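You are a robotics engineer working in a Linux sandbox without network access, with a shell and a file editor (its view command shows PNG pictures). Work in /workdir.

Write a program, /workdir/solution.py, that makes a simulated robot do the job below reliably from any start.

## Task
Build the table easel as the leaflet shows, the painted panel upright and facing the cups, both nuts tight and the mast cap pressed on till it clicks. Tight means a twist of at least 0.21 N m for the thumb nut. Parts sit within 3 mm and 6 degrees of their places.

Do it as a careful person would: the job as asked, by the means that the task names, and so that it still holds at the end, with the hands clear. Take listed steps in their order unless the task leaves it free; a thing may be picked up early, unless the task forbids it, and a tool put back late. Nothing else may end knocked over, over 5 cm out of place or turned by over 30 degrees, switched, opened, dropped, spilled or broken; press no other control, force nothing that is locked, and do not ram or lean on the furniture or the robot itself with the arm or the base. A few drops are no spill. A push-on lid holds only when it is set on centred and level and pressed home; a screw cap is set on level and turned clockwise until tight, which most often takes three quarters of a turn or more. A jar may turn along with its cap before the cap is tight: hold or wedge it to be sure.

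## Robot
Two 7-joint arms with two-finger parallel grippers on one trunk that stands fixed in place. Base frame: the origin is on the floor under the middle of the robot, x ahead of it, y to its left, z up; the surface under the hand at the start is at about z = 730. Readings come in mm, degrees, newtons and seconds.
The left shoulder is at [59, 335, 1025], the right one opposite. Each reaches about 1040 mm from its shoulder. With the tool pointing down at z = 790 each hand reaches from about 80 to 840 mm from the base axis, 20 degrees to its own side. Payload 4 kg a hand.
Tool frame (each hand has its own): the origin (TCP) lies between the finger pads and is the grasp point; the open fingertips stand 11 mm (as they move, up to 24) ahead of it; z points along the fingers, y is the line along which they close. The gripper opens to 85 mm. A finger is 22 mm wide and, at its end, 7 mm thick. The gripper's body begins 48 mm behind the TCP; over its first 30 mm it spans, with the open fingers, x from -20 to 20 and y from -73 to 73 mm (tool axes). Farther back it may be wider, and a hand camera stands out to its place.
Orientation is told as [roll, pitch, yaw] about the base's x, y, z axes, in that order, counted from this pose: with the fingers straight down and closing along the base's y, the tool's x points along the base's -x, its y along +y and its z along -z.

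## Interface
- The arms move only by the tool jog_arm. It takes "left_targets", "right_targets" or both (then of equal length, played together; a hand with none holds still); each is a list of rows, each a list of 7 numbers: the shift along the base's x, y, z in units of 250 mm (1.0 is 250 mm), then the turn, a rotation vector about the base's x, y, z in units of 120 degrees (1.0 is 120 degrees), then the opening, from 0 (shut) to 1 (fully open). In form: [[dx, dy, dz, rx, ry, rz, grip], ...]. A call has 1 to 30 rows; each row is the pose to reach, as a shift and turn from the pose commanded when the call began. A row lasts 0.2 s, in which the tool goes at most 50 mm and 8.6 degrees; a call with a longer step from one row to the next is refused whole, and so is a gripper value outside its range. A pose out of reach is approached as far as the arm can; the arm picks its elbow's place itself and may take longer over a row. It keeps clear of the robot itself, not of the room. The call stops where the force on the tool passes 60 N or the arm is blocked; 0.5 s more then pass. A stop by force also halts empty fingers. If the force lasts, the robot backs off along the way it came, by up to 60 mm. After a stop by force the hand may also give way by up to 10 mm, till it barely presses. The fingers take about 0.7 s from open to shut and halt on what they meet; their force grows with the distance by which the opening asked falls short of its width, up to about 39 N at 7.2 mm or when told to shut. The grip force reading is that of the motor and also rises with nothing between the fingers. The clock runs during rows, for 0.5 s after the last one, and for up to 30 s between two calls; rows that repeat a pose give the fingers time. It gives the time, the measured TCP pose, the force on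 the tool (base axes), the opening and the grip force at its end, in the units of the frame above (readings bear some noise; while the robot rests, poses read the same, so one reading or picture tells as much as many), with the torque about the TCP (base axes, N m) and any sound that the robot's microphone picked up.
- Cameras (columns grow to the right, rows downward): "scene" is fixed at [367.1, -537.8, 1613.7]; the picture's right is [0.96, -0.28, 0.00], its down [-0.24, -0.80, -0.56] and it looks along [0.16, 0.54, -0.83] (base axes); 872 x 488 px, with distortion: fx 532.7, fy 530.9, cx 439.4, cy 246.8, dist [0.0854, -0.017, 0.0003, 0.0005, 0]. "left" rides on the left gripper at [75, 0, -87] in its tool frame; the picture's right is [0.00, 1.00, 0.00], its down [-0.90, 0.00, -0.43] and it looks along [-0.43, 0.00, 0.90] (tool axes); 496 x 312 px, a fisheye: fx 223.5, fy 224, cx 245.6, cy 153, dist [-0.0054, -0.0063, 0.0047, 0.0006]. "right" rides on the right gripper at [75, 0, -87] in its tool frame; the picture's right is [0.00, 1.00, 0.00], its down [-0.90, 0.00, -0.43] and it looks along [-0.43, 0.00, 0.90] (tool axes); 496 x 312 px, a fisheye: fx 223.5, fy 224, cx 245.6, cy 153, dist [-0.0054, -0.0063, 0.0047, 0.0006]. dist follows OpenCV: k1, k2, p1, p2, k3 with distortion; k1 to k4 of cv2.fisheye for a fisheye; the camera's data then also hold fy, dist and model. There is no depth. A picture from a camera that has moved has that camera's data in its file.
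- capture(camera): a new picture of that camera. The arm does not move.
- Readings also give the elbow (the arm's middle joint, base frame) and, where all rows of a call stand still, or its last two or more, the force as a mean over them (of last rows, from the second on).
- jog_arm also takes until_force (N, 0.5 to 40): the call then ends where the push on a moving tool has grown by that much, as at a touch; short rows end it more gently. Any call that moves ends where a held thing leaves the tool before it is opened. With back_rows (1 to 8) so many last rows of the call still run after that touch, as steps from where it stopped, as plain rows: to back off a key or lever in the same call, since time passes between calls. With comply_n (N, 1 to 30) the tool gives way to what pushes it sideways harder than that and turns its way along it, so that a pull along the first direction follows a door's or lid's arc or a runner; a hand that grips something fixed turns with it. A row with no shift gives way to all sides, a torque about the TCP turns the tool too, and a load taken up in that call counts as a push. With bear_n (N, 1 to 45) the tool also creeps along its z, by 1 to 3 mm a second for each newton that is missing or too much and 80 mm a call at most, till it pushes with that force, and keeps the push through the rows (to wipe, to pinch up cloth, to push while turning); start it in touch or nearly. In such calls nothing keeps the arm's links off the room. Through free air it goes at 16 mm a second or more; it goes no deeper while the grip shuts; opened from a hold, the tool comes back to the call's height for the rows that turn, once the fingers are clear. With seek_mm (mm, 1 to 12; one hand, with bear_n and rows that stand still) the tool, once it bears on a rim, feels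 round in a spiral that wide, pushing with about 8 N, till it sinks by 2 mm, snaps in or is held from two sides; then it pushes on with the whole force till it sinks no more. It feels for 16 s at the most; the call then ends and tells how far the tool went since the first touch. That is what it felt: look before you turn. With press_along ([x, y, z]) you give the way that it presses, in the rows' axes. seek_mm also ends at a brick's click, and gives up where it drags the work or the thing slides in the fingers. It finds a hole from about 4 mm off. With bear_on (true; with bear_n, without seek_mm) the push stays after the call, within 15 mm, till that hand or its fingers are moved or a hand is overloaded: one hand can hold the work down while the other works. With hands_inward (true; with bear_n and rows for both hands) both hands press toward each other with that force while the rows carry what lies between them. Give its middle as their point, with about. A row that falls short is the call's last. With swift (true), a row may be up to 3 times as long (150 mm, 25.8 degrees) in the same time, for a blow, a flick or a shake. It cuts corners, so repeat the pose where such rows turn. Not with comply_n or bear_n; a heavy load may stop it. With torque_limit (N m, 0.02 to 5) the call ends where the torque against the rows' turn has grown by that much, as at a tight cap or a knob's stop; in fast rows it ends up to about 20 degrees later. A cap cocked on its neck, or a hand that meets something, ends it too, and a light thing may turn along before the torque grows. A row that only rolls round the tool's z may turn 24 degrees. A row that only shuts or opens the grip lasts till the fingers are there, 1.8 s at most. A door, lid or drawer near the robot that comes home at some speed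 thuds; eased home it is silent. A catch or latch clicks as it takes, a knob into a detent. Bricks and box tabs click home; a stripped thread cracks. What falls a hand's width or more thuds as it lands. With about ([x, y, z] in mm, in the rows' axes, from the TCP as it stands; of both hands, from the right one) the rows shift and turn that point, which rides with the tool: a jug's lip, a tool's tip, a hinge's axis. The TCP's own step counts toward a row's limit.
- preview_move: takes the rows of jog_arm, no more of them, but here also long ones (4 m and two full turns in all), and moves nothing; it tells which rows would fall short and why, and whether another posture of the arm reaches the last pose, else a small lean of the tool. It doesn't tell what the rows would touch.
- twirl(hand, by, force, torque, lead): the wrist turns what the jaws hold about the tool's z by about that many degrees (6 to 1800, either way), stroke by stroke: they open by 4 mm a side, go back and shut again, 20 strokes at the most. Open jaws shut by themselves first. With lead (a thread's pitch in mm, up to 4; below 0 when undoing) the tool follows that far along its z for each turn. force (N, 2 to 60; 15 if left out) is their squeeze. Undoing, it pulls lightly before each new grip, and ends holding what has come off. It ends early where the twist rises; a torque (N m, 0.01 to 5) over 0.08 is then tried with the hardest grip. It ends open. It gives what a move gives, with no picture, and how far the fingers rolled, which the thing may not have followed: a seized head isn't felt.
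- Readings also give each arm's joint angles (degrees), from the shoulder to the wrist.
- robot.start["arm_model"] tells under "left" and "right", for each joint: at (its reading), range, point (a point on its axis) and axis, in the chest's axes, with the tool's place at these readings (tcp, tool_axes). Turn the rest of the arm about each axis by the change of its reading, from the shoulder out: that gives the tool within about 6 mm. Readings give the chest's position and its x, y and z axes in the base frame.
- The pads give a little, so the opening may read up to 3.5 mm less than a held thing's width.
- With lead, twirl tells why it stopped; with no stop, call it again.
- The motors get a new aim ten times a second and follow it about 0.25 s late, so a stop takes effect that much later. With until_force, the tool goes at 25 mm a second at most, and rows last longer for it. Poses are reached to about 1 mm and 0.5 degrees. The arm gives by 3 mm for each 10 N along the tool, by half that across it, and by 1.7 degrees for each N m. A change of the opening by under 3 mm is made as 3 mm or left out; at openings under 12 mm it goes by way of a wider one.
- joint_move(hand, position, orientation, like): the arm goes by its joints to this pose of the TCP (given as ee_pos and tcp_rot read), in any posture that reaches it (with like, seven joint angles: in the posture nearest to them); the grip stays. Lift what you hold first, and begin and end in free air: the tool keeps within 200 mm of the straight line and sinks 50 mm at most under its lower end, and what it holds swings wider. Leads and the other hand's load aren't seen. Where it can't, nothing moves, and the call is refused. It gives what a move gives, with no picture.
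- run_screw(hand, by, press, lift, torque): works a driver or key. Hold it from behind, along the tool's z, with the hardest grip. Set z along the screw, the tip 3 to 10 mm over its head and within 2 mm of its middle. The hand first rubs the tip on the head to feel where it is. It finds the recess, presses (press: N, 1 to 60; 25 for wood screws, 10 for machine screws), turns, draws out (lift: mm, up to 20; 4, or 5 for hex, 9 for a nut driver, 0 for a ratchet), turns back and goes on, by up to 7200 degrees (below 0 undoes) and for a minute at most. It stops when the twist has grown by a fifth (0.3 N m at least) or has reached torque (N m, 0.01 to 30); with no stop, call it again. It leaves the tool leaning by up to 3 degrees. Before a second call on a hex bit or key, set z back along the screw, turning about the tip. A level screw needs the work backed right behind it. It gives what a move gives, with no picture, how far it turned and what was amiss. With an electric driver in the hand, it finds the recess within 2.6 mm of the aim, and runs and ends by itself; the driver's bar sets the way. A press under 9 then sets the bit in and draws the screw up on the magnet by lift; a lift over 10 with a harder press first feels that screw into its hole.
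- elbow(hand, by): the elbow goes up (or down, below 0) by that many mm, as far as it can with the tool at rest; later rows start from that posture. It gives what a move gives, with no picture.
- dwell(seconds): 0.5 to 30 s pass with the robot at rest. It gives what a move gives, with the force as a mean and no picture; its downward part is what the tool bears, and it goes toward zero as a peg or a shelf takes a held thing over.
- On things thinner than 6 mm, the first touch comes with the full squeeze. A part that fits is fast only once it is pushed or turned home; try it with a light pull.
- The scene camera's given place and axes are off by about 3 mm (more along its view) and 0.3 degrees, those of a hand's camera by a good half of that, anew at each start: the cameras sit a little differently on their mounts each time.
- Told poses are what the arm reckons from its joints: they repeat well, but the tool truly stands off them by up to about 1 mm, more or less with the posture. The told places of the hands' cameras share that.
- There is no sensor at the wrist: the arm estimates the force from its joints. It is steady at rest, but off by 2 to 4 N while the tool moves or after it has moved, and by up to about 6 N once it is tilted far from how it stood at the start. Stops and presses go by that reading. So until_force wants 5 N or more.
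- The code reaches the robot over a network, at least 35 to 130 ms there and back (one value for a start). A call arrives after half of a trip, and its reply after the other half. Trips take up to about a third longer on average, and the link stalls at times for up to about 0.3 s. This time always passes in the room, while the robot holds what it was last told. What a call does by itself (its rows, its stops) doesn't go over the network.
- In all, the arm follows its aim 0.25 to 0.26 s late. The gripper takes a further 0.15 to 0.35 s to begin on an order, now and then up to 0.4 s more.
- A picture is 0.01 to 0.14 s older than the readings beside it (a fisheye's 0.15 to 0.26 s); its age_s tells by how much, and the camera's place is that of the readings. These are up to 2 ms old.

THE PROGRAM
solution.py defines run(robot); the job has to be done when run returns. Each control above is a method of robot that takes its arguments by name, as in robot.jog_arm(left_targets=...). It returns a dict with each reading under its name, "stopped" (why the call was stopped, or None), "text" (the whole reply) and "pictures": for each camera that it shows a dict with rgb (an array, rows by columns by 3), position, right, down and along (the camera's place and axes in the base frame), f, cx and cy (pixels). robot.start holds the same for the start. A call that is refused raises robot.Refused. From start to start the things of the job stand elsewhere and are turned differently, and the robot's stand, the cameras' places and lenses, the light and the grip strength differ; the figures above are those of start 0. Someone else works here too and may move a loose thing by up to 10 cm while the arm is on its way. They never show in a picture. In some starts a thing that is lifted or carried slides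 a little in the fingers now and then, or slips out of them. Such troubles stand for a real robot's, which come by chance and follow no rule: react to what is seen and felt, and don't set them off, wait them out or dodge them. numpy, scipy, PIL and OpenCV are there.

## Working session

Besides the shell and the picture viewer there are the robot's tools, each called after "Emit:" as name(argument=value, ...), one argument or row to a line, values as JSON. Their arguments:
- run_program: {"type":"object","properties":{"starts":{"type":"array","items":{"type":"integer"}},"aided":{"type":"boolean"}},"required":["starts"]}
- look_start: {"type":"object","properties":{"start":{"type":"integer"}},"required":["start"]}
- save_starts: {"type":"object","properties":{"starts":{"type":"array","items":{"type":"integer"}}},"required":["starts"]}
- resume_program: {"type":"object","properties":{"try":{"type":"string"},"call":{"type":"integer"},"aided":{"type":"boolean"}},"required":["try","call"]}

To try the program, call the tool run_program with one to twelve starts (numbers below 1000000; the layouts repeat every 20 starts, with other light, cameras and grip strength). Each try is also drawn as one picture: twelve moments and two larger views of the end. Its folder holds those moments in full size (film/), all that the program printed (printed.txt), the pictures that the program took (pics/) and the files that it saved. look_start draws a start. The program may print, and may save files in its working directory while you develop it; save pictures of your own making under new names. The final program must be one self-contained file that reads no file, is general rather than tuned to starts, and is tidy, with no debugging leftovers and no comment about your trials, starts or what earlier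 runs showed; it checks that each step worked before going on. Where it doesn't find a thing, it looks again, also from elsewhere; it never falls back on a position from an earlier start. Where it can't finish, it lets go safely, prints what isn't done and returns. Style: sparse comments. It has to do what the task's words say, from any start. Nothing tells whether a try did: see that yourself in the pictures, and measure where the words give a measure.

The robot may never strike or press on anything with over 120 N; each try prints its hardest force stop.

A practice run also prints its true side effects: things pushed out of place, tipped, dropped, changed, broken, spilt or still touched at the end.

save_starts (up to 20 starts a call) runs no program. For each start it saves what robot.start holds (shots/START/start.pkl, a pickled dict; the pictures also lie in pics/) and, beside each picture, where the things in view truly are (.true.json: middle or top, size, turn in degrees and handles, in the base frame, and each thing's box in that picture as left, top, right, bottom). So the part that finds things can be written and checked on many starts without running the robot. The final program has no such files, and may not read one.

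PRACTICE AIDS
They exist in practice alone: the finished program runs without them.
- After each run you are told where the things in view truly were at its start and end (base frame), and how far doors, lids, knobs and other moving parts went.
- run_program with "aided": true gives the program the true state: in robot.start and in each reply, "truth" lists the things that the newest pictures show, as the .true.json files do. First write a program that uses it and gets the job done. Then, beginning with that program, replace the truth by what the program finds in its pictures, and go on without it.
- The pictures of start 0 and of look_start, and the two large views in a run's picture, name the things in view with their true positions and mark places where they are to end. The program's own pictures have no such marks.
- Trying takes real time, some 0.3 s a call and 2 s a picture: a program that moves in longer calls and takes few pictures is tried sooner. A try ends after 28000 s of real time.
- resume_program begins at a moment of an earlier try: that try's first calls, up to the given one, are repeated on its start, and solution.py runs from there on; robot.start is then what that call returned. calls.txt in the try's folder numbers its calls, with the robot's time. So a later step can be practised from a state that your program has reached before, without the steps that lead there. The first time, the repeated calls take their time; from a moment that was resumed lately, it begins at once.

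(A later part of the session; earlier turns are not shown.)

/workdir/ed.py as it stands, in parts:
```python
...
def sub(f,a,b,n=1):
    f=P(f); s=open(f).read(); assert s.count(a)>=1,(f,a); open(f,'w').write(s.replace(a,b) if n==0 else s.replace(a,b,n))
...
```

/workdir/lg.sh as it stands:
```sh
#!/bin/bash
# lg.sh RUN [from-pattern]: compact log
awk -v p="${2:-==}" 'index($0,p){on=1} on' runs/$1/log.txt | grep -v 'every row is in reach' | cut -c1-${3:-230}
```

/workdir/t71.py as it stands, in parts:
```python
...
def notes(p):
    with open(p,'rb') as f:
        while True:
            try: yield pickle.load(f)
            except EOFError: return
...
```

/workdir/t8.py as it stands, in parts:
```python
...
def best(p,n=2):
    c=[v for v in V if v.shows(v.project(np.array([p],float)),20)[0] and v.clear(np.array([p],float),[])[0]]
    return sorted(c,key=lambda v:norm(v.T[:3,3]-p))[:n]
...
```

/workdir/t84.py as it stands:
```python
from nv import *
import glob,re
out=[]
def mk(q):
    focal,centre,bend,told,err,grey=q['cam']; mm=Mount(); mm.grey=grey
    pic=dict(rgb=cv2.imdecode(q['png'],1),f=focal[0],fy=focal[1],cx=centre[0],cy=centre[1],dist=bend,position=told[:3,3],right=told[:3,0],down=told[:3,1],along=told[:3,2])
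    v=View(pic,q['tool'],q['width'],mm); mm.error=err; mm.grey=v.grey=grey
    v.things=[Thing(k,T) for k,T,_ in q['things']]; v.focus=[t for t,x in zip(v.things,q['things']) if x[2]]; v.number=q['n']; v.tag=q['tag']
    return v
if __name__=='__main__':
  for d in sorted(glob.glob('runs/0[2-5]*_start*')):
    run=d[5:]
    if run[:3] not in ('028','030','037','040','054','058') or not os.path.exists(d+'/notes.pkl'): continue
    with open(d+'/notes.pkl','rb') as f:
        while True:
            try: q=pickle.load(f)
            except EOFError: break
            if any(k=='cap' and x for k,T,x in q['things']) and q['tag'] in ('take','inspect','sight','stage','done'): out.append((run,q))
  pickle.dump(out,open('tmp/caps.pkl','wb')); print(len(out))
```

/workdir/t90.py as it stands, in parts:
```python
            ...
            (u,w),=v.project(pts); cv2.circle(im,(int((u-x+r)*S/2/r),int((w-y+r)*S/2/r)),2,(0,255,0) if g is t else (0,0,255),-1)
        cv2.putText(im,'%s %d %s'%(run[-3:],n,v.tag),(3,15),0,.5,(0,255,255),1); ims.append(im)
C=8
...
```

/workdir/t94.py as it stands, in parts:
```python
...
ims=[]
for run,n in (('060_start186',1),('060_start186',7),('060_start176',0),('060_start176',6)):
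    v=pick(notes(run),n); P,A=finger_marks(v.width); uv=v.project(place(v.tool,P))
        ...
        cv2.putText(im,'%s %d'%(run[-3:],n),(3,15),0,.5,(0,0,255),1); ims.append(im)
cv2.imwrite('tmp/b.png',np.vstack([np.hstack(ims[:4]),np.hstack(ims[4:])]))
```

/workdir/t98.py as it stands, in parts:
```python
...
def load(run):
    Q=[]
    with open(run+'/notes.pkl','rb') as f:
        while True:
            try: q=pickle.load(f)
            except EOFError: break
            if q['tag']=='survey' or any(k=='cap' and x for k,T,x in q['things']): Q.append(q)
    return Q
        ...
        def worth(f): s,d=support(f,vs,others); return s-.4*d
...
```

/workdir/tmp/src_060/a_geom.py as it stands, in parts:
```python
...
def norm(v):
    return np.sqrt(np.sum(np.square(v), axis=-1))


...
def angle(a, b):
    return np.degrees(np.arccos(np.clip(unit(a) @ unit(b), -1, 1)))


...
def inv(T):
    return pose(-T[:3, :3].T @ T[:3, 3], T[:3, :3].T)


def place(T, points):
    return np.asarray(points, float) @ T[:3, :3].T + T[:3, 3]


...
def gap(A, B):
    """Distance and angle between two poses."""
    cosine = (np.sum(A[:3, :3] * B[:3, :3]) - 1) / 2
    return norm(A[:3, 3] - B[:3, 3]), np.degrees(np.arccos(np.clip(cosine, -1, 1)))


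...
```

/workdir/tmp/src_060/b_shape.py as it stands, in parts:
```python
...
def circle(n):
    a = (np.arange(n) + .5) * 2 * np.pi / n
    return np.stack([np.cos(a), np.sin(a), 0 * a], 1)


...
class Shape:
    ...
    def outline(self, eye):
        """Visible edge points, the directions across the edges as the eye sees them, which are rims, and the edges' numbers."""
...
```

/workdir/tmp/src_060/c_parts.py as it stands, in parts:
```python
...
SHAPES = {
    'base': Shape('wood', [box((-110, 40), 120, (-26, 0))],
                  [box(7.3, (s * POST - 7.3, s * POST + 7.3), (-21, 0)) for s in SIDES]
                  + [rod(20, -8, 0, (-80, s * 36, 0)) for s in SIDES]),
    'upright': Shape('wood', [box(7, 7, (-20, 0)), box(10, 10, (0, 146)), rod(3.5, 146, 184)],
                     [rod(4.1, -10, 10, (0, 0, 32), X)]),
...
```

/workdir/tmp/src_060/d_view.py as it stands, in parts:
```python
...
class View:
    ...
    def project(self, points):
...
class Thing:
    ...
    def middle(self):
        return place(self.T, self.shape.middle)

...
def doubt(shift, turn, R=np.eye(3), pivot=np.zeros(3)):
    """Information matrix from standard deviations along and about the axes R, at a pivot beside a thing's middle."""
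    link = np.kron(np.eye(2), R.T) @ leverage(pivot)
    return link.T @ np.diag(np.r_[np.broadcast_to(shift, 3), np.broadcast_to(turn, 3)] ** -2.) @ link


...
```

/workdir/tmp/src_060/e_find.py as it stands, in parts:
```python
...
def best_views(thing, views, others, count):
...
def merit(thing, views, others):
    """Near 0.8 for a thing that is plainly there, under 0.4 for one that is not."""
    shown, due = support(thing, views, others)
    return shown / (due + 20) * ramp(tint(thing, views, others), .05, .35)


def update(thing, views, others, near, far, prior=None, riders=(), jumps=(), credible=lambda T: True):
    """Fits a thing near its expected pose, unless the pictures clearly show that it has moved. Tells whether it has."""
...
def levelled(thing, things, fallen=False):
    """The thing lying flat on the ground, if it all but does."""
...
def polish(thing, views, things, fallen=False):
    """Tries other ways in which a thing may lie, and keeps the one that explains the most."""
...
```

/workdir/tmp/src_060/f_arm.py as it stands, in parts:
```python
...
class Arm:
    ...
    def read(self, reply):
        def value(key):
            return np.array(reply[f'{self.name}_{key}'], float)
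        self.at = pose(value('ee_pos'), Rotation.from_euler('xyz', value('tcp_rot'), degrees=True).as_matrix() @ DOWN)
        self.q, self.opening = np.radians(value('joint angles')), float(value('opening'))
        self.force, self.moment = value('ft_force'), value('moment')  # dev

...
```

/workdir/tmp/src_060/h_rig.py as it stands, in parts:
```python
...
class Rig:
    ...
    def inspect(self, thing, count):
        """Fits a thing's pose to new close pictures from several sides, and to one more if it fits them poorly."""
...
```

```bash
cd /workdir && grep -h -o '"name": "mast cap"[^}]*' shots/{16,36,56,76,176}/pics/*.true.json 2>/dev/null | head -3; python - <<'E'
import json,glob
for f in glob.glob('/workdir/shots/*6/pics/*.true.json'):
    if int(f.split('/')[3])%20==16:
        for t in json.load(open(f))['things']:
            if 'cap' in t['name']: print(f,t)
E
cat > t99.py <<'E'
from t98 import *
ims=[]
for run in ('060_start176','054_start136','058_start156'):
    Q=load('runs/'+run); S=[q for q in Q if q['tag']=='survey' and q['n'] in(2,4)]; I=[q for q in Q if q['tag']!='survey'][:4]
    T=[T for k,T,f in I[0]['things'] if f][0]; mat=I[0]['things'][0][1]; t=Thing('cap',T)
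    print(run,t.middle,T[:3,2],place(inv(mat),t.middle),SHAPES['mat'].solids.half[0],[ (Thing(k,T).middle,T[2,2]) for k,T,_ in S[0]['things'] if k=='cap'])
    for q in S+I:
        v=mk(q); t=Thing('cap',T) if q['tag']=='survey' else [x for x in v.focus if x.kind=='cap'][0]; (x,y),=v.project(t.middle[None]); r=int(26*224/norm(t.middle-v.T[:3,3])); Z_=260
        im=cv2.resize(cv2.getRectSubPix(v.rgb,(2*r,2*r),(float(x),float(y))),(Z_,Z_),interpolation=cv2.INTER_CUBIC)[...,::-1].copy(); im=(255*(im/255)**.6).astype(np.uint8)
        for u,w in v.project(place(t.T,t.outline(v)[0])): cv2.circle(im,(int((u-x+r)*Z_/2/r),int((w-y+r)*Z_/2/r)),1,(0,255,0),-1)
        cv2.putText(im,'%s %d %s'%(run[-3:],q['n'],q['tag']),(3,15),0,.5,(0,0,255),1); ims.append(im)
cv2.imwrite('tmp/b.png',np.vstack([np.hstack(ims[i:i+6]) for i in range(0,18,6)]))
E
python t99.py; bash lg.sh 054_start136 "== ('cap'" 170 | head -22
```

```text
060_start176 [497.77 549.05 741.98] [-0.06  0.72  0.69] [-141.98  444.19    0.06] [165. 430.   6.] [(array([497.73, 549.56, 741.  ]), 0.9999999995940676)]
054_start136 [498.81 548.23 741.57] [-0.04  0.74  0.67] [-141.72  443.94   -0.49] [165. 430.   6.] [(array([498.4 , 548.15, 741.52]), 0.9999998530185433)]
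058_start156 [497.74 548.14 742.71] [-0.04  0.1   0.99] [-141.84  443.17    0.75] [165. 430.   6.] [(array([497.73, 548.28, 742.07]), 0.9929827037206493)]
== ('cap', 0) t=1022.8 cpu=96 mem=180
1027 inspect #[113] cap m0.57
plan ('cap', 0) left w21 [ 0.  0. 10.] c22.8 (z[ 0.  -0.3 -1. ] x[ 0.  -1.   0.3] s534) (z[ 0.4  0.3 -0.9] x[-0.7 -0.4 -0.5] s639) [35 35]
1034 take #[114] cap m0.47 [ 0.5  1.   0.  -0.2 -0.1  0. ]
   grip 21.6 21 [ 0.23  0.31 -0.09  0.18 -0.02  0.08] [ 0.13  0.21 -0.29]
1044 sight #[116] cap m0.46 mast m0.58 hold [-0.6 -0.  -0.5 -0.  -0.   0. ] site [ 0.6  1.   0.  -0.1 -0.3  0. ]
1046 sight #[117] cap m0.46 mast m0.60 hold [ 0.  0.  0.  0.  0. -0.] site [-0.2 -0.3 -0.1 -0.2 -0.1 -0.2]
   miss [-0.04 -0.23  2.25  0.11 -0.12  0.12]
   caught -4.4 [ 0.4  1.  -0.8]
   miss [ 0.38 -0.21  0.45 -0.25 -0.69  0.16]
   caught -0.9 [ 2.2 -1.2  4.2]
1059 sight #[118] cap m0.52 mast m0.66 hold [-0.4 -0.  -0.3 -0.   0.   0. ] site [-0.3  0.4 -0.  -0.2  0.4 -0.2]
   caught -0.9 [ 2.2 -0.5  4.8]
   caught -1.2 [0.1 0.5 4.2]
   caught -1.7 [ 1.4  0.3 -1.2]
1072 sight #[119] cap m0.58 mast m0.71 hold [-0.1 -0.  -0.1  0.   0.1 -0. ] site [-0.   0.4  0.  -0.2  0.1  0.1]
   miss [ 1.09  0.4  -0.39  0.14 -0.63 -0.09]
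   caught -1.6 [-0.2  1.1  0.9]
   miss [ 1.44 -0.01  0.22 -0.16 -0.81  0.11]
   caught -2.0 [1.1 0.  1.7]
   miss [-0.43  0.57  1.1   0.38  0.32  0.11]
   caught -1.3 [0.8 2.5 5.1]
```

View /workdir/tmp/b.png

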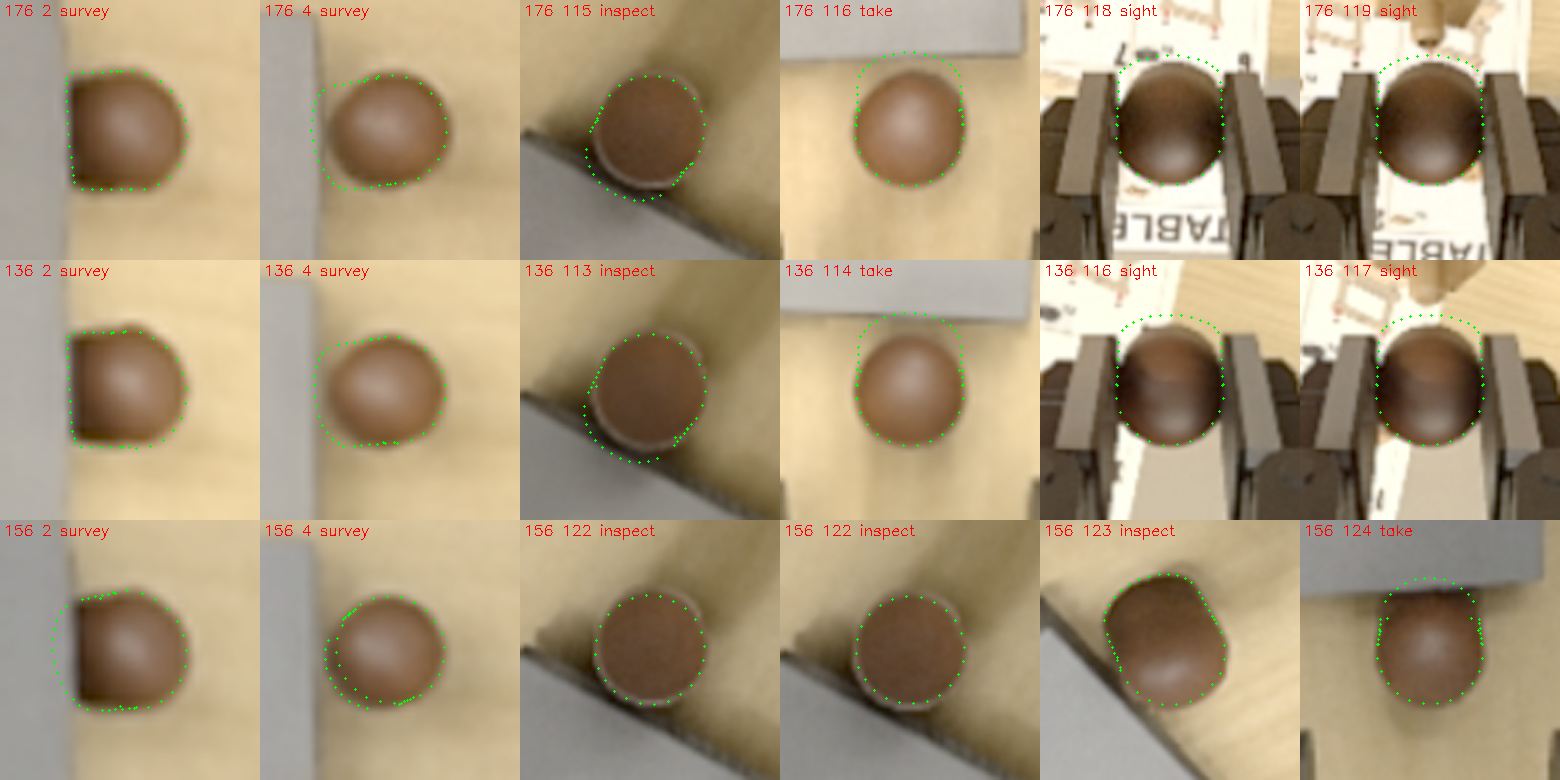

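```bash
cd /workdir && grep -n -A16 "def clear" src/d_view.py; python - <<'E'
from ed import sub
sub('e','''    return flat if -3 < flat.middle[2] - thing.middle[2] < (3 if thing.kind == 'washer' else 6) else None''','''    low, high = {'washer': (-3, 3), 'cap': (-6, 6)}.get(thing.kind, (-3, 6))
    return flat if low < flat.middle[2] - thing.middle[2] < high else None''')
sub('e','''    thing.T = flat.T if flat and (worth(flat) > .8 * worth(best) or gap(flat.T, best.T)[1] < 3) else best.T''','''    # The cap is so round that its outline says little about its tilt and height.
    share = .3 if thing.kind == 'cap' and best.T[2, 2] > .9 else .8
    thing.T = flat.T if flat and (worth(flat) > share * worth(best) or gap(flat.T, best.T)[1] < 3) else best.T''')
sub('i','''            self.inspect(thing, 1 if thing.T[2, 2] > .98 and not thing.fallen else 2)''','''            self.inspect(thing, 1 if thing.T[2, 2] > .98 and not thing.fallen else 2)''')
sub('h','''        for more in (count, 1):''','''        for more in (2 if thing.kind == 'cap' else count, 1):''')
E
./build.sh
cat > t100.py <<'E'
from t98 import *
def one(run):
    Q=load(run); groups={}; out=[]
    for j,q in enumerate(Q):
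        if q['tag']=='inspect': groups.setdefault([T for k,T,f in q['things'] if f][0].tobytes(),[]).append(q)
    for i,qs in enumerate(groups.values()):
        vs=[mk(q) for q in qs]; t=vs[-1].focus[0]; T0=t.T; things=vs[-1].things; others=[x for x in things if x is not t]; m=t.middle
        tk=[mk(q) for q in Q if q['tag']=='take' and q['n']==qs[-1]['n']+1]
        if len(vs)==1: vs+=tk
        close=list(vs)
        first=[Thing(k,T) for k,T,_ in Q[0]['things'] if k=='cap']
        if i==0 and first and norm(first[0].middle-t.middle)<6: vs+=best_views(t,[mk(q) for q in Q if q['tag']=='survey'],others,2); t.T=first[0].T
        if T0[2,2]<.4: continue
        polish(t,vs,things,i>0)
        out.append((run[5:8]+run[-3:],[v.number for v in vs],round(angle(T0[:3,2],Z)),round(m[2],1),'->',round(angle(t.T[:3,2],Z)),round(t.middle[2],1),(t.middle-m)[:2].round(1),'m%.2f'%merit(t,close,others),['%.2f'%merit(t,[v],others) for v in tk]))
    return out
if __name__=='__main__':
    R=sum(Pool(2).map(one,[r for r in sorted(glob.glob('runs/05[489]_*')+glob.glob('runs/060_*')+glob.glob('runs/037_*')) if os.path.exists(r+'/notes.pkl')],1),[])
    for r in sorted(R,key=lambda r:-r[2]):
        if r[2]>4 or r[5]>3 or abs(r[3]-r[6])>1: print(*r)
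    print(len(R))
E
time OMP_NUM_THREADS=1 timeout 200 python t100.py
```

```text
117:    def clear(self, points, others):
118-        """Which points neither the fingers nor other things hide."""
119-        eye = self.T[:3, 3]
120-        enter, leave = self.fingers.spans(eye, points)
121-        free = (leave - enter).max(1, initial=0) < .004
122-        if len(points):
123-            sight = unit(points - eye)
124-            for thing in others:
125-                to = thing.middle - eye
126-                near = (norm(cross(sight, to)) < thing.shape.radius) & free
127-                if near.any():
128-                    back = inv(thing.T)
129-                    free[near] = ~thing.shape.hides(place(back, eye), place(back, points[near] - sight[near] * 1.5))
130-        return free
131-
132-    def edges(self, points, across, reach):
133-        """Offsets (px) along `across` to the nearest strong edges, their strengths, and px per mm."""
2911 solution.py
058152 [142] 66 744.2 -> 62 745.2 [-0.2 -0.2] m0.66 []
058152 [157] 59 744.7 -> 61 744.1 [0.1 0.1] m0.65 []
058152 [172] 57 746.2 -> 58 746.1 [-0. -0.] m0.70 []
054136 [113, 114, 4, 2] 48 741.6 -> 0 741.0 [0.1 0.4] m0.59 ['0.40']
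060176 [115, 116, 4, 2] 47 742.0 -> 0 741.0 [0.1 0.2] m0.56 ['0.35']
060176 [128] 22 757.6 -> 33 758.6 [-0.1 -0. ] m0.61 []
037106 [107, 6, 8] 12 754.1 -> 0 752.8 [0.3 0. ] m0.54 []
037110 [178] 12 763.2 -> 166 754.3 [ 1.9 -1.4] m0.82 []
037110 [148, 149] 11 759.4 -> 180 752.8 [1.  0.6] m0.74 []
037106 [107, 108] 10 753.9 -> 0 752.8 [0.1 0.4] m0.62 ['0.37']
054138 [109, 110, 6, 4] 10 753.9 -> 8 754.1 [0.1 0. ] m0.70 ['0.57']
060176 [143] 10 758.4 -> 6 759.1 [-0.1  0.1] m0.68 []
037105 [109, 110, 2, 4] 9 755.1 -> 0 752.8 [0.1 0. ] m0.60 ['0.62']
054129 [120, 121, 4, 2] 9 753.3 -> 0 752.9 [-0.  -0.2] m0.50 ['0.41']
060184 [112, 113, 4, 2] 9 755.1 -> 0 752.9 [ 0.1 -0.3] m0.70 ['0.58']
059165 [112, 113, 2, 4] 8 754.8 -> 0 752.8 [0.1 0.3] m0.63 ['0.65']
037109 [140, 4, 2] 7 754.9 -> 0 752.8 [0. 0.] m0.42 []
058156 [122, 4, 2] 6 742.7 -> 0 740.9 [-0.   0.3] m0.46 []
058158 [112, 113, 6, 4] 6 754.6 -> 3 754.5 [-0. -0.] m0.76 ['0.66']
058161 [109, 110, 4, 2] 6 754.8 -> 3 755.2 [0.2 0.2] m0.69 ['0.64']
059175 [105, 106, 6, 8] 6 754.1 -> 0 752.9 [0.1 0. ] m0.68 ['0.63']
037109 [140, 141] 5 754.1 -> 0 752.8 [0.3 0.4] m0.59 ['0.54']
054137 [109, 110] 5 754.0 -> 0 752.8 [0.2 0.2] m0.64 ['0.58']
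059169 [113, 114, 4, 2] 5 754.1 -> 0 752.8 [ 0.1 -0. ] m0.66 ['0.66']
060176 [173] 5 757.0 -> 0 752.8 [ 0.9 -0.5] m0.50 []
060178 [114, 115, 6, 4] 5 753.0 -> 3 753.2 [-0.  0.] m0.75 ['0.65']
060182 [121, 122, 6, 8] 5 753.1 -> 0 752.9 [-0.1 -0.2] m0.61 ['0.54']
059168 [111, 6, 4] 4 754.7 -> 0 752.8 [0.2 0.1] m0.46 []
037110 [148, 149, 150] 3 761.2 -> 125 763.0 [-0.3 -0.2] m0.37 ['0.16']
037110 [163] 3 761.1 -> 83 757.5 [ 1.2 -1.2] m0.59 []
054128 [112, 113] 3 754.5 -> 0 752.8 [0.1 0.2] m0.52 ['0.64']
054134 [116, 117, 2, 4] 3 754.8 -> 0 752.8 [ 0.3 -0.1] m0.62 ['0.62']
060176 [158] 0 758.2 -> 9 759.7 [-0.3  0.1] m0.69 []
70
real	0m41.705s
user	1m18.878s
sys	0m1.648s
```

```bash
cd /workdir && python - <<'E'
s=open('t100.py').read()
s=s.replace("['%.2f'%merit(t,[v],others) for v in tk]","[conf(t,v,others) for v in tk]").replace("def one(run):","""def conf(t,v,others):
    seen=Thing('cap',t.T); tilt=.3 if levelled(t,others) else 2.
    update(seen,[v],others,doubt((1.,1.,.4),(tilt,tilt,1.5)),doubt((4.,4.,.4),(tilt,tilt,6.)))
    return round(merit(seen,[v],others),2),round(merit(v.focus[0],[v],others),2)
def one(run):""").replace("if r[2]>4 or r[5]>3 or abs(r[3]-r[6])>1:","if r[-1] and r[-1][0][0]<.55:")
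open('t101.py','w').write(s)
E
OMP_NUM_THREADS=1 timeout 200 python t101.py; cat trial.py; cp -r src tmp/src_064
```

```text
054136 [113, 114, 4, 2] 48 741.6 -> 0 741.0 [0.1 0.4] m0.59 [(0.51, 0.47)]
060176 [115, 116, 4, 2] 47 742.0 -> 0 741.0 [0.1 0.2] m0.56 [(0.36, 0.43)]
037106 [107, 108] 10 753.9 -> 0 752.8 [0.1 0.4] m0.62 [(0.54, 0.58)]
060182 [121, 122, 6, 8] 5 753.1 -> 0 752.9 [-0.1 -0.2] m0.61 [(0.54, 0.61)]
037110 [148, 149, 150] 3 761.2 -> 125 763.0 [-0.3 -0.2] m0.37 [(0.15, 0.57)]
037104 [159, 160, 4, 2] 0 752.8 -> 0 752.8 [0.1 0.1] m0.62 [(0.53, 0.53)]
037115 [116, 117, 6, 8] 0 752.8 -> 0 752.8 [0.1 0.2] m0.63 [(0.54, 0.55)]
054136 [132, 133, 134] 0 741.0 -> 0 741.0 [ 0.  -0.1] m0.54 [(0.53, 0.53)]
058156 [122, 123] 0 741.0 -> 0 741.0 [-0.1  0. ] m0.57 [(0.47, 0.46)]
059164 [114, 115, 6, 4] 0 752.9 -> 0 752.9 [0.1 0. ] m0.64 [(0.5, 0.5)]
060185 [112, 113] 0 752.8 -> 0 752.8 [-0.   0.1] m0.58 [(0.52, 0.52)]
70
G=globals(); G['G']=G; exec(open('/workdir/devrun.py').read(), G)
n=_START.get(round(robot.start['left_ee_pos'][0],1))
log('start',n)
```

Emit:
run_program(
  starts=[186,176,129,183],
)

```text
start 186: the program ran to its end; ended at 1650 s after 921 calls; force stops 0; side effects: none; picture: runs/064_start186/film.png
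truly, at the start (base frame, mm): easel upright middle [502.0, 240.0, 752.0], turned -90.0 degrees; thick washer middle [365.0, -135.0, 752.0], turned -90.0 degrees; white water cup middle [459.0, -304.0, 759.0], turned -84.0 degrees; easel upright middle [502.0, 296.0, 752.0], turned -90.0 degrees; thick washer middle [365.0, -185.0, 752.0], turned -90.0 degrees; white water cup middle [551.0, -315.0, 759.0], turned -45.0 degrees; dark peg middle [453.0, -125.0, 750.0], turned -90.0 degrees; dark peg middle [453.0, -177.0, 750.0], turned -90.0 degrees; dark peg middle [437.0, -229.0, 750.0], turned -90.0 degrees; grooved ledge middle [375.0, 55.0, 757.0], turned -90.0 degrees; easel cross rail middle [490.0, 360.0, 753.0], turned 0.0 degrees; short mast middle [412.0, 427.0, 749.0], turned -90.0 degrees; painted panel middle [598.0, -245.0, 817.0], turned -90.0 degrees; panel clamp middle [373.0, 497.0, 743.0], turned -25.0 degrees; thumb nut middle [390.0, -273.0, 749.0], turned -95.0 degrees; thumb nut middle [352.0, -227.0, 749.0], turned -13.0 degrees
truly, at the end (base frame, mm): easel upright middle [539.0, -62.0, 850.0], turned -76.0 degrees; thick washer middle [539.0, -63.0, 938.0], turned -21.0 degrees; white water cup middle [447.0, -32.0, 777.0], turned -70.0 degrees; easel upright middle [489.0, 111.0, 850.0], turned -76.0 degrees; white water cup middle [428.0, 37.0, 777.0], turned -23.0 degrees; dark peg middle [522.0, 26.0, 927.0], turned -74.0 degrees; grooved ledge middle [507.0, 23.0, 818.0], turned -74.0 degrees; easel cross rail middle [514.0, 24.0, 925.0], turned 106.0 degrees; short mast middle [515.0, 24.0, 958.0], turned -74.0 degrees; painted panel middle [492.0, 17.0, 888.0], turned -74.0 degrees; panel clamp middle [503.0, 21.0, 964.0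], turned -74.0 degrees; thumb nut middle [489.0, 111.0, 947.0], turned -84.0 degrees; thumb nut middle [539.0, -62.0, 947.0], turned -103.0 degrees; mast cap middle [516.0, 24.0, 1003.0], turned -42.0 degrees
Not done: a nut was not felt to be tight

start 176: the program ran to its end; ended at 1380 s after 676 calls; force stops 0; side effects: none; picture: runs/064_start176/film.png
truly, at the start (base frame, mm): easel upright middle [652.0, 290.0, 752.0], turned -90.0 degrees; thick washer middle [515.0, -85.0, 752.0], turned -90.0 degrees; white water cup middle [569.0, -315.0, 759.0], turned 162.0 degrees; easel upright middle [652.0, 346.0, 752.0], turned -90.0 degrees; thick washer middle [515.0, -135.0, 752.0], turned -90.0 degrees; white water cup middle [846.0, -65.0, 749.0], turned -87.0 degrees; dark peg middle [603.0, -75.0, 750.0], turned -90.0 degrees; dark peg middle [603.0, -127.0, 750.0], turned -90.0 degrees; dark peg middle [587.0, -179.0, 750.0], turned -90.0 degrees; grooved ledge middle [498.0, 121.0, 757.0], turned -70.0 degrees; easel cross rail middle [640.0, 410.0, 753.0], turned 0.0 degrees; short mast middle [562.0, 477.0, 749.0], turned -90.0 degrees; painted panel middle [749.0, -195.0, 817.0], turned -90.0 degrees; panel clamp middle [686.0, 492.0, 753.0], turned 83.0 degrees; thumb nut middle [500.0, -179.0, 749.0], turned 31.0 degrees; thumb nut middle [659.0, -238.0, 749.0], turned 131.0 degrees
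truly, at the end (base frame, mm): easel upright middle [687.0, 16.0, 850.0], turned -93.0 degrees; white water cup middle [608.0, 142.0, 777.0], turned 175.0 degrees; easel upright middle [688.0, 196.0, 850.0], turned -92.0 degrees; thick washer middle [688.0, 196.0, 938.0], turned -83.0 degrees; white water cup middle [609.0, 71.0, 777.0], turned -71.0 degrees; grooved ledge middle [681.0, 106.0, 818.0], turned -90.0 degrees; easel cross rail middle [688.0, 106.0, 925.0], turned -91.0 degrees; short mast middle [688.0, 106.0, 958.0], turned -90.0 degrees; painted panel middle [664.0, 106.0, 888.0], turned -90.0 degrees; panel clamp middle [675.0, 106.0, 964.0], turned -90.0 degrees; thumb nut middle [688.0, 196.0, 947.0], turned 23.0 degrees; mast cap middle [688.0, 106.0, 1003.0], turned 92.0 degrees

start 129: the program ran to its end; ended at 1711 s after 945 calls; force stops 0; side effects: none; picture: runs/064_start129/film.png
truly, at the start (base frame, mm): easel upright middle [602.0, 340.0, 752.0], turned -90.0 degrees; thick washer middle [465.0, -35.0, 752.0], turned -90.0 degrees; white water cup middle [619.0, -314.0, 749.0], turned -5.0 degrees; easel upright middle [602.0, 396.0, 752.0], turned -90.0 degrees; thick washer middle [465.0, -85.0, 752.0], turned -90.0 degrees; white water cup middle [780.0, 41.0, 752.0], turned -86.0 degrees; dark peg middle [553.0, -25.0, 750.0], turned -90.0 degrees; dark peg middle [553.0, -77.0, 750.0], turned -90.0 degrees; dark peg middle [537.0, -129.0, 750.0], turned -90.0 degrees; grooved ledge middle [475.0, 155.0, 757.0], turned -90.0 degrees; easel cross rail middle [590.0, 460.0, 753.0], turned 0.0 degrees; short mast middle [512.0, 527.0, 749.0], turned -90.0 degrees; painted panel middle [698.0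, -145.0, 817.0], turned -90.0 degrees; panel clamp middle [602.0, 583.0, 747.0], turned -24.0 degrees; thumb nut middle [541.0, -269.0, 749.0], turned 71.0 degrees; thumb nut middle [506.0, -189.0, 749.0], turned -64.0 degrees
truly, at the end (base frame, mm): easel upright middle [695.0, 68.0, 850.0], turned -89.0 degrees; thick washer middle [695.0, 68.0, 938.0], turned -91.0 degrees; white water cup middle [609.0, 190.0, 777.0], turned 91.0 degrees; easel upright middle [685.0, 248.0, 850.0], turned -90.0 degrees; thick washer middle [686.0, 248.0, 938.0], turned -137.0 degrees; white water cup middle [613.0, 117.0, 777.0], turned -91.0 degrees; grooved ledge middle [683.0, 158.0, 818.0], turned -87.0 degrees; easel cross rail middle [690.0, 158.0, 925.0], turned -87.0 degrees; short mast middle [691.0, 157.0, 958.0], turned -87.0 degrees; painted panel middle [667.0, 157.0, 888.0], turned -87.0 degrees; panel clamp middle [679.0, 156.0, 964.0], turned -87.0 degrees; thumb nut middle [685.0, 248.0, 947.0], turned 98.0 degrees; thumb nut middle [695.0, 68.0, 947.0], turned -58.0 degrees; mast cap middle [692.0, 158.0, 1003.0], turned -3.0 degrees

start 183: the program ran to its end; ended at 1230 s after 628 calls; force stops 0; side effects: none; picture: runs/064_start183/film.png
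truly, at the start (base frame, mm): easel upright middle [502.0, 340.0, 752.0], turned -90.0 degrees; thick washer middle [365.0, -35.0, 752.0], turned -90.0 degrees; white water cup middle [471.0, -177.0, 759.0], turned 151.0 degrees; easel upright middle [502.0, 396.0, 752.0], turned -90.0 degrees; thick washer middle [365.0, -85.0, 752.0], turned -90.0 degrees; white water cup middle [545.0, -133.0, 759.0], turned 110.0 degrees; dark peg middle [453.0, -25.0, 750.0], turned -90.0 degrees; dark peg middle [453.0, -77.0, 750.0], turned -90.0 degrees; dark peg middle [437.0, -129.0, 750.0], turned -90.0 degrees; grooved ledge middle [375.0, 155.0, 757.0], turned -90.0 degrees; easel cross rail middle [490.0, 460.0, 753.0], turned 0.0 degrees; short mast middle [412.0, 527.0, 749.0], turned -90.0 degrees; painted panel middle [598.0, -145.0, 817.0], turned -90.0 degrees; panel clamp middle [556.0, 603.0, 743.0], turned 11.0 degrees; thumb nut middle [506.0, -236.0, 749.0], turned 113.0 degrees; thumb nut middle [326.0, -106.0, 749.0], turned 88.0 degrees
truly, at the end (base frame, mm): easel upright middle [581.0, 67.0, 850.0], turned -86.0 degrees; thick washer middle [581.0, 67.0, 938.0], turned -96.0 degrees; white water cup middle [489.0, 184.0, 777.0], turned 177.0 degrees; easel upright middle [563.0, 246.0, 850.0], turned -86.0 degrees; thick washer middle [563.0, 246.0, 938.0], turned -77.0 degrees; white water cup middle [496.0, 113.0, 777.0], turned 115.0 degrees; dark peg middle [558.0, 67.0, 797.0], turned -86.0 degrees; dark peg middle [540.0, 245.0, 797.0], turned 85.0 degrees; dark peg middle [580.0, 157.0, 927.0], turned -84.0 degrees; grooved ledge middle [565.0, 156.0, 814.0], turned -84.0 degrees; easel cross rail middle [572.0, 156.0, 925.0], turned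 -84.0 degrees; short mast middle [572.0, 156.0, 958.0], turned -83.0 degrees; painted panel middle [550.0, 154.0, 884.0], turned -84.0 degrees; panel clamp middle [560.0, 154.0, 961.0], turned -83.0 degrees; thumb nut middle [563.0, 246.0, 947.0], turned 146.0 degrees; thumb nut middle [581.0, 67.0, 947.0], turned 80.0 degrees
```

```bash
cd /workdir; bash lg.sh 064_start183 "== ('peg', -1)" 170 | awk '/== \(.washer/{exit} {print}'; bash lg.sh 064_start183 "== ('cap'" 170 | head -32
```

```text
== ('peg', -1) t=148.5 cpu=57 mem=174
plan ('peg', -1) left w15.2 [  0.   0. -12.] c14.4 (z[ 0.3  0.  -1. ] x[-1.  -0.  -0.3] s465) (z[ 0.3  0.5 -0.8] x[-1.   0.1 -0.2] s585) [29. 29.]
158 take #[26] peg m0.65 [ 0.   0.2 -0.  -0.   0.  -0.2]
   grip 16.0 15.2 [ 0.39  0.35  0.23 -0.12 -0.02  0.01] [0.39 0.45 0.23]
166 sight #[28] peg m0.72 upright m0.64 hold [-0.5 -0.1 -0.4  0.  -0.1  0. ] site [-0.1 -0.2 -0.3 -0.  -0.2  0.3]
168 sight #[29] peg m0.66 upright m0.68 hold [-0.   0.  -0.  -0.  -0.  -0.1] site [-0.1 -0.1  0.1 -0.  -0.  -0.1]
172 probe #[30] peg m0.57 upright m0.58 False depth 11.0/11.0 yield 0.2 [ 0.9  0.3 -0.6]
175 probe #[31] peg m0.57 upright m0.57 False depth 30.6/31.0 yield 0.4 [-1.8  0.   1.4]
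   shoved 13.5 False (0.7540041240137381, 0.2482176337444264) [-1.8  0.5  0.8]
183 done #[32] peg m0.52 [-0.1  0.   0.1  0.   0.1 -0.1]
== ('peg', 1) t=183.0 cpu=59 mem=174
plan ('peg', 1) left w15.2 [  0.   0. -12.] c14.4 (z[ 0.3  0.  -1. ] x[-1.  -0.  -0.3] s506) (z[ 0.3  0.5 -0.8] x[-1.   0.1 -0.2] s470) [29. 29.]
186 take #[33] peg m0.63 [ 0.2  0.2  0.  -0.   0.1  0.1]
   grip 16.0 15.2 [ 0.19  0.01  0.26  0.   -0.18 -0.12] [ 0.29 -0.19  0.16]
195 sight #[35] peg m0.72 upright m0.67 hold [-0.3 -0.  -0.2 -0.  -0.  -0. ] site [ 0.2  0.4 -0.   0.1 -0.  -0.2]
197 sight #[36] peg m0.73 upright m0.69 hold [-0.  -0.  -0.   0.   0.   0.1] site [-0.  -0.1 -0.  -0.  -0.   0.1]
201 probe #[37] peg m0.56 upright m0.55 False depth 10.6/11.0 yield 0.4 [ 1.  -0.5  0.3]
204 probe #[38] peg m0.62 upright m0.64 False depth 30.8/31.0 yield 0.5 [-0.7  0.6 -0.1]
   shoved 13.5 False (0.7043940937349148, 0.2356657362200438) [-2.8 -0.5  0.8]
212 done #[39] peg m0.47 [ 0.1  0.2  0.1 -0.   0.1 -0.1]
== ('ledge', 0) t=211.9 cpu=61 mem=174
214 pegs #[40] peg m0.57 peg m0.43 [-0.62 -0.01  0.78] [-0.2127314427971249, 0.23076837138370024]
plan ('ledge', 0) left w50 [ -7. -11.  10.] c8.4 (z[-0.   0.1 -1. ] x[-0.   1.   0.1] s388) (z[-0.   0.1 -1. ] x[-0.   1.   0.1] s551) [64 64]
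225 take #[41] ledge m0.76 [-0.3  0.7 -0.  -0.1  0.1 -0. ]
   grip 50.0 50 [-0.08 -0.22 -0.05 -0.01 -0.01  0.01] [ 0.22 -0.32 -0.05]
234 sight #[43] ledge m0.56 upright m0.00 upright m0.58 hold [ 0.1  0.1  0.2  0.1 -0.2 -0.1] site [-0.7  0.3 -0.   0.   0.   0.2]
236 sight #[44] ledge m0.60 upright m0.00 upright m0.61 hold [-0.1  0.  -0.   0.  -0.1 -0. ] site [ 0.4 -0.2  0.   0.   0.   0. ]
   landed True 0.9 0.8 [ 0.7 -0.4 -0.5] [-0.04  0.02  0.06]
   peck 0.0 -0.2 sunk 5.3 [ 0.  -1.1  4. ] [ 0.02 -0.44  0.15]
   drawn 3.4 [ 0.3 -0.2 -2.3] [-0.09 -0.15  0.03]
254 angled #[45] ledge m0.63 False [13.68 13.15] [ 0.6 -0.7 -1.3] [ 0.13  0.03 -0.02]
   home False left -1.2 off [ 0.2  0.  45. ] [ 1.1  0.6 -1. ] [0.07 0.07 0.01]
   moved peg -11 14 43 1 [-5.8  0.3 -0.   0.  -0.1 -2.2]
   moved peg 1 16 55 1 [-6.1 -0.2 -0.2 -0.  -1.3  2.1]
263 pegs #[46] peg m0.42 peg m0.45 [-0.73 -0.25  0.63] [5.8160926599129725, 6.088898372934624]
   home True left 3.1 off [0.7 0.2 0. ] [ 0.4 -0.1  0.1] [0.05 0.09 0.05]
   home False left 2.6 off [ 0.6 -0.3  0. ] [-2.4  0.3  5.4] [ 0.19 -0.05 -0.03]
   miss [ 0.56 -0.02  0.12  0.67 -0.22 -0.13]
276 done #[47] ledge m0.54 [ 1.6  0.2  0.1 -0.2  0.1 -0.2]
== ('rail', 0) t=276.4 cpu=67 mem=174
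plan ('rail', 0) left w26 [ 0.  0. 11.] c5.3 (z[-0.  0. -1.] x[-1. -0.  0.] s451) (z[ 0. -0. -1.] x[-0.  1. -0.] s579) [40 40]
284 take #[48] rail m0.88 [ 0.2  0.2  0.  -0.  -0.  -0. ]
   grip 25.9 26 [ 0.71  0.02 -0.02  0.12  0.47 -0.03] [ 0.71  0.12 -0.12]
295 sight #[50] rail m0.78 upright m0.00 upright m0.00 hold [-0.3 -0.  -0.2  0.   0.2 -0. ] site [ 0.1  0.6  0.1  0.   0.  -0.2]
297 sight #[51] rail m0.77 upright m0.01 upright m0.52 hold [-0.  0. -0.  0.  0. -0.] site [-0.5 -0.4 -0.   0.   0.  -0.1]
   home False left 0.4 off [ 0.3 -0.   0. ] [ 0.3 -0.1  2.3] [ 0.06 -0.12  0.05]
305 done #[52] rail m0.72 [ 0.3  0.2 -0.  -0.   0.   0. ]
== ('cap', 0) t=935.3 cpu=103 mem=179
949 inspect #[108, 109] cap m0.65
plan ('cap', 0) left w21 [0. 0. 7.] c17.5 (z[-0.1  0.5 -0.9] x[-0.  -0.9 -0.5] s478) (z[-0.2 -0.8 -0.5] x[-0.1 -0.5  0.9] s596) [35 35]
960 take #[110] cap m0.58 [ 0.2 -0.   0.   0.   0.  -0.1]
   grip 22.0 21 [ 0.27  0.51 -0.29 -0.03  0.06  0.06] [ 0.67 -0.19  0.01]
   slip? 0.56 0.17 [-1.5 -5.6  2.2  0.4 -0.   0. ]
970 sight #[112] cap m0.21 mast m0.39 hold [-0.  -0.1 -0.1  0.  -0.1 -0. ] site [ 1.1  0.6 -0.   0.2  0.  -0.1]
972 sight #[113] cap m0.23 mast m0.49 hold [ 0.1 -0.   0.  -0.  -0.  -0. ] site [-0.1 -0.1  0.1  0.1 -0.1 -0.1]
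   home False left 0.9 off [-0.  -0.1 -0. ] [-1.5  0.   3.2] [ 0.08 -0.07  0.29]
   heard snap
   pushed -0.7788562796739489 [-0.7  1.8 12.2]
983 done #[114] cap m0.64 [ 0.  -0.6  0.1 -0.  -0.  -0.1]
   miss [-1.51  0.28 -0.52 -0.07  0.31 -0.27]
   reseat left [ 0.89 -0.01 -0.45] False [ 1.29 -1.98  0.3 ] [-4.5 -1.3 -0.6]
   STOP stopped in row 3 (left hand): the held thing left the tool; the commanded pose is now the measured one []
1003 reseated #[115, 116] peg m0.13
   unwound left [ -61.   28.  -62.   75. -156.  -91.  -58.] [-44.  20. -30.  75.  10.  88. 135.] 14.5s (0.6000000000000227, 0.24502017005736693)
   shown base 464 1445
== ('cup', -1) t=1044.8 cpu=113 mem=179
1058 inspect #[118] cup m0.84
plan ('cup', -1) right w38 [ 0.  0. 18.] c7.3 (z[ 0.1  0.1 -1. ] x[-0.9 -0.5 -0.1] s487) (z[ 0.1  0.1 -1. ] x[-0.7 -0.7 -0.1] s582) [52 52]
1062 take #[119] cup m0.74 [ 0.6  0.5  0.1  0.1 -0.1  0. ]
   grip 37.3 38 [-0.22  0.05 -0.04 -0.18 -0.21  0.08] [-0.22  0.05 -0.34]
   open 1.79
   shown base 173 913
1072 no easel #[121] base m0.08
misfit
1077 stage #[122] cup m0.54
1084 inspect #[123] cup m0.88
   shown base 395 1829
base 0.65 [535.4  155.27 754.85]
   moved ledge 148 168 655 22 [-0.2 -4.5 -0.1 -0.  -0.8 -0. ]
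```

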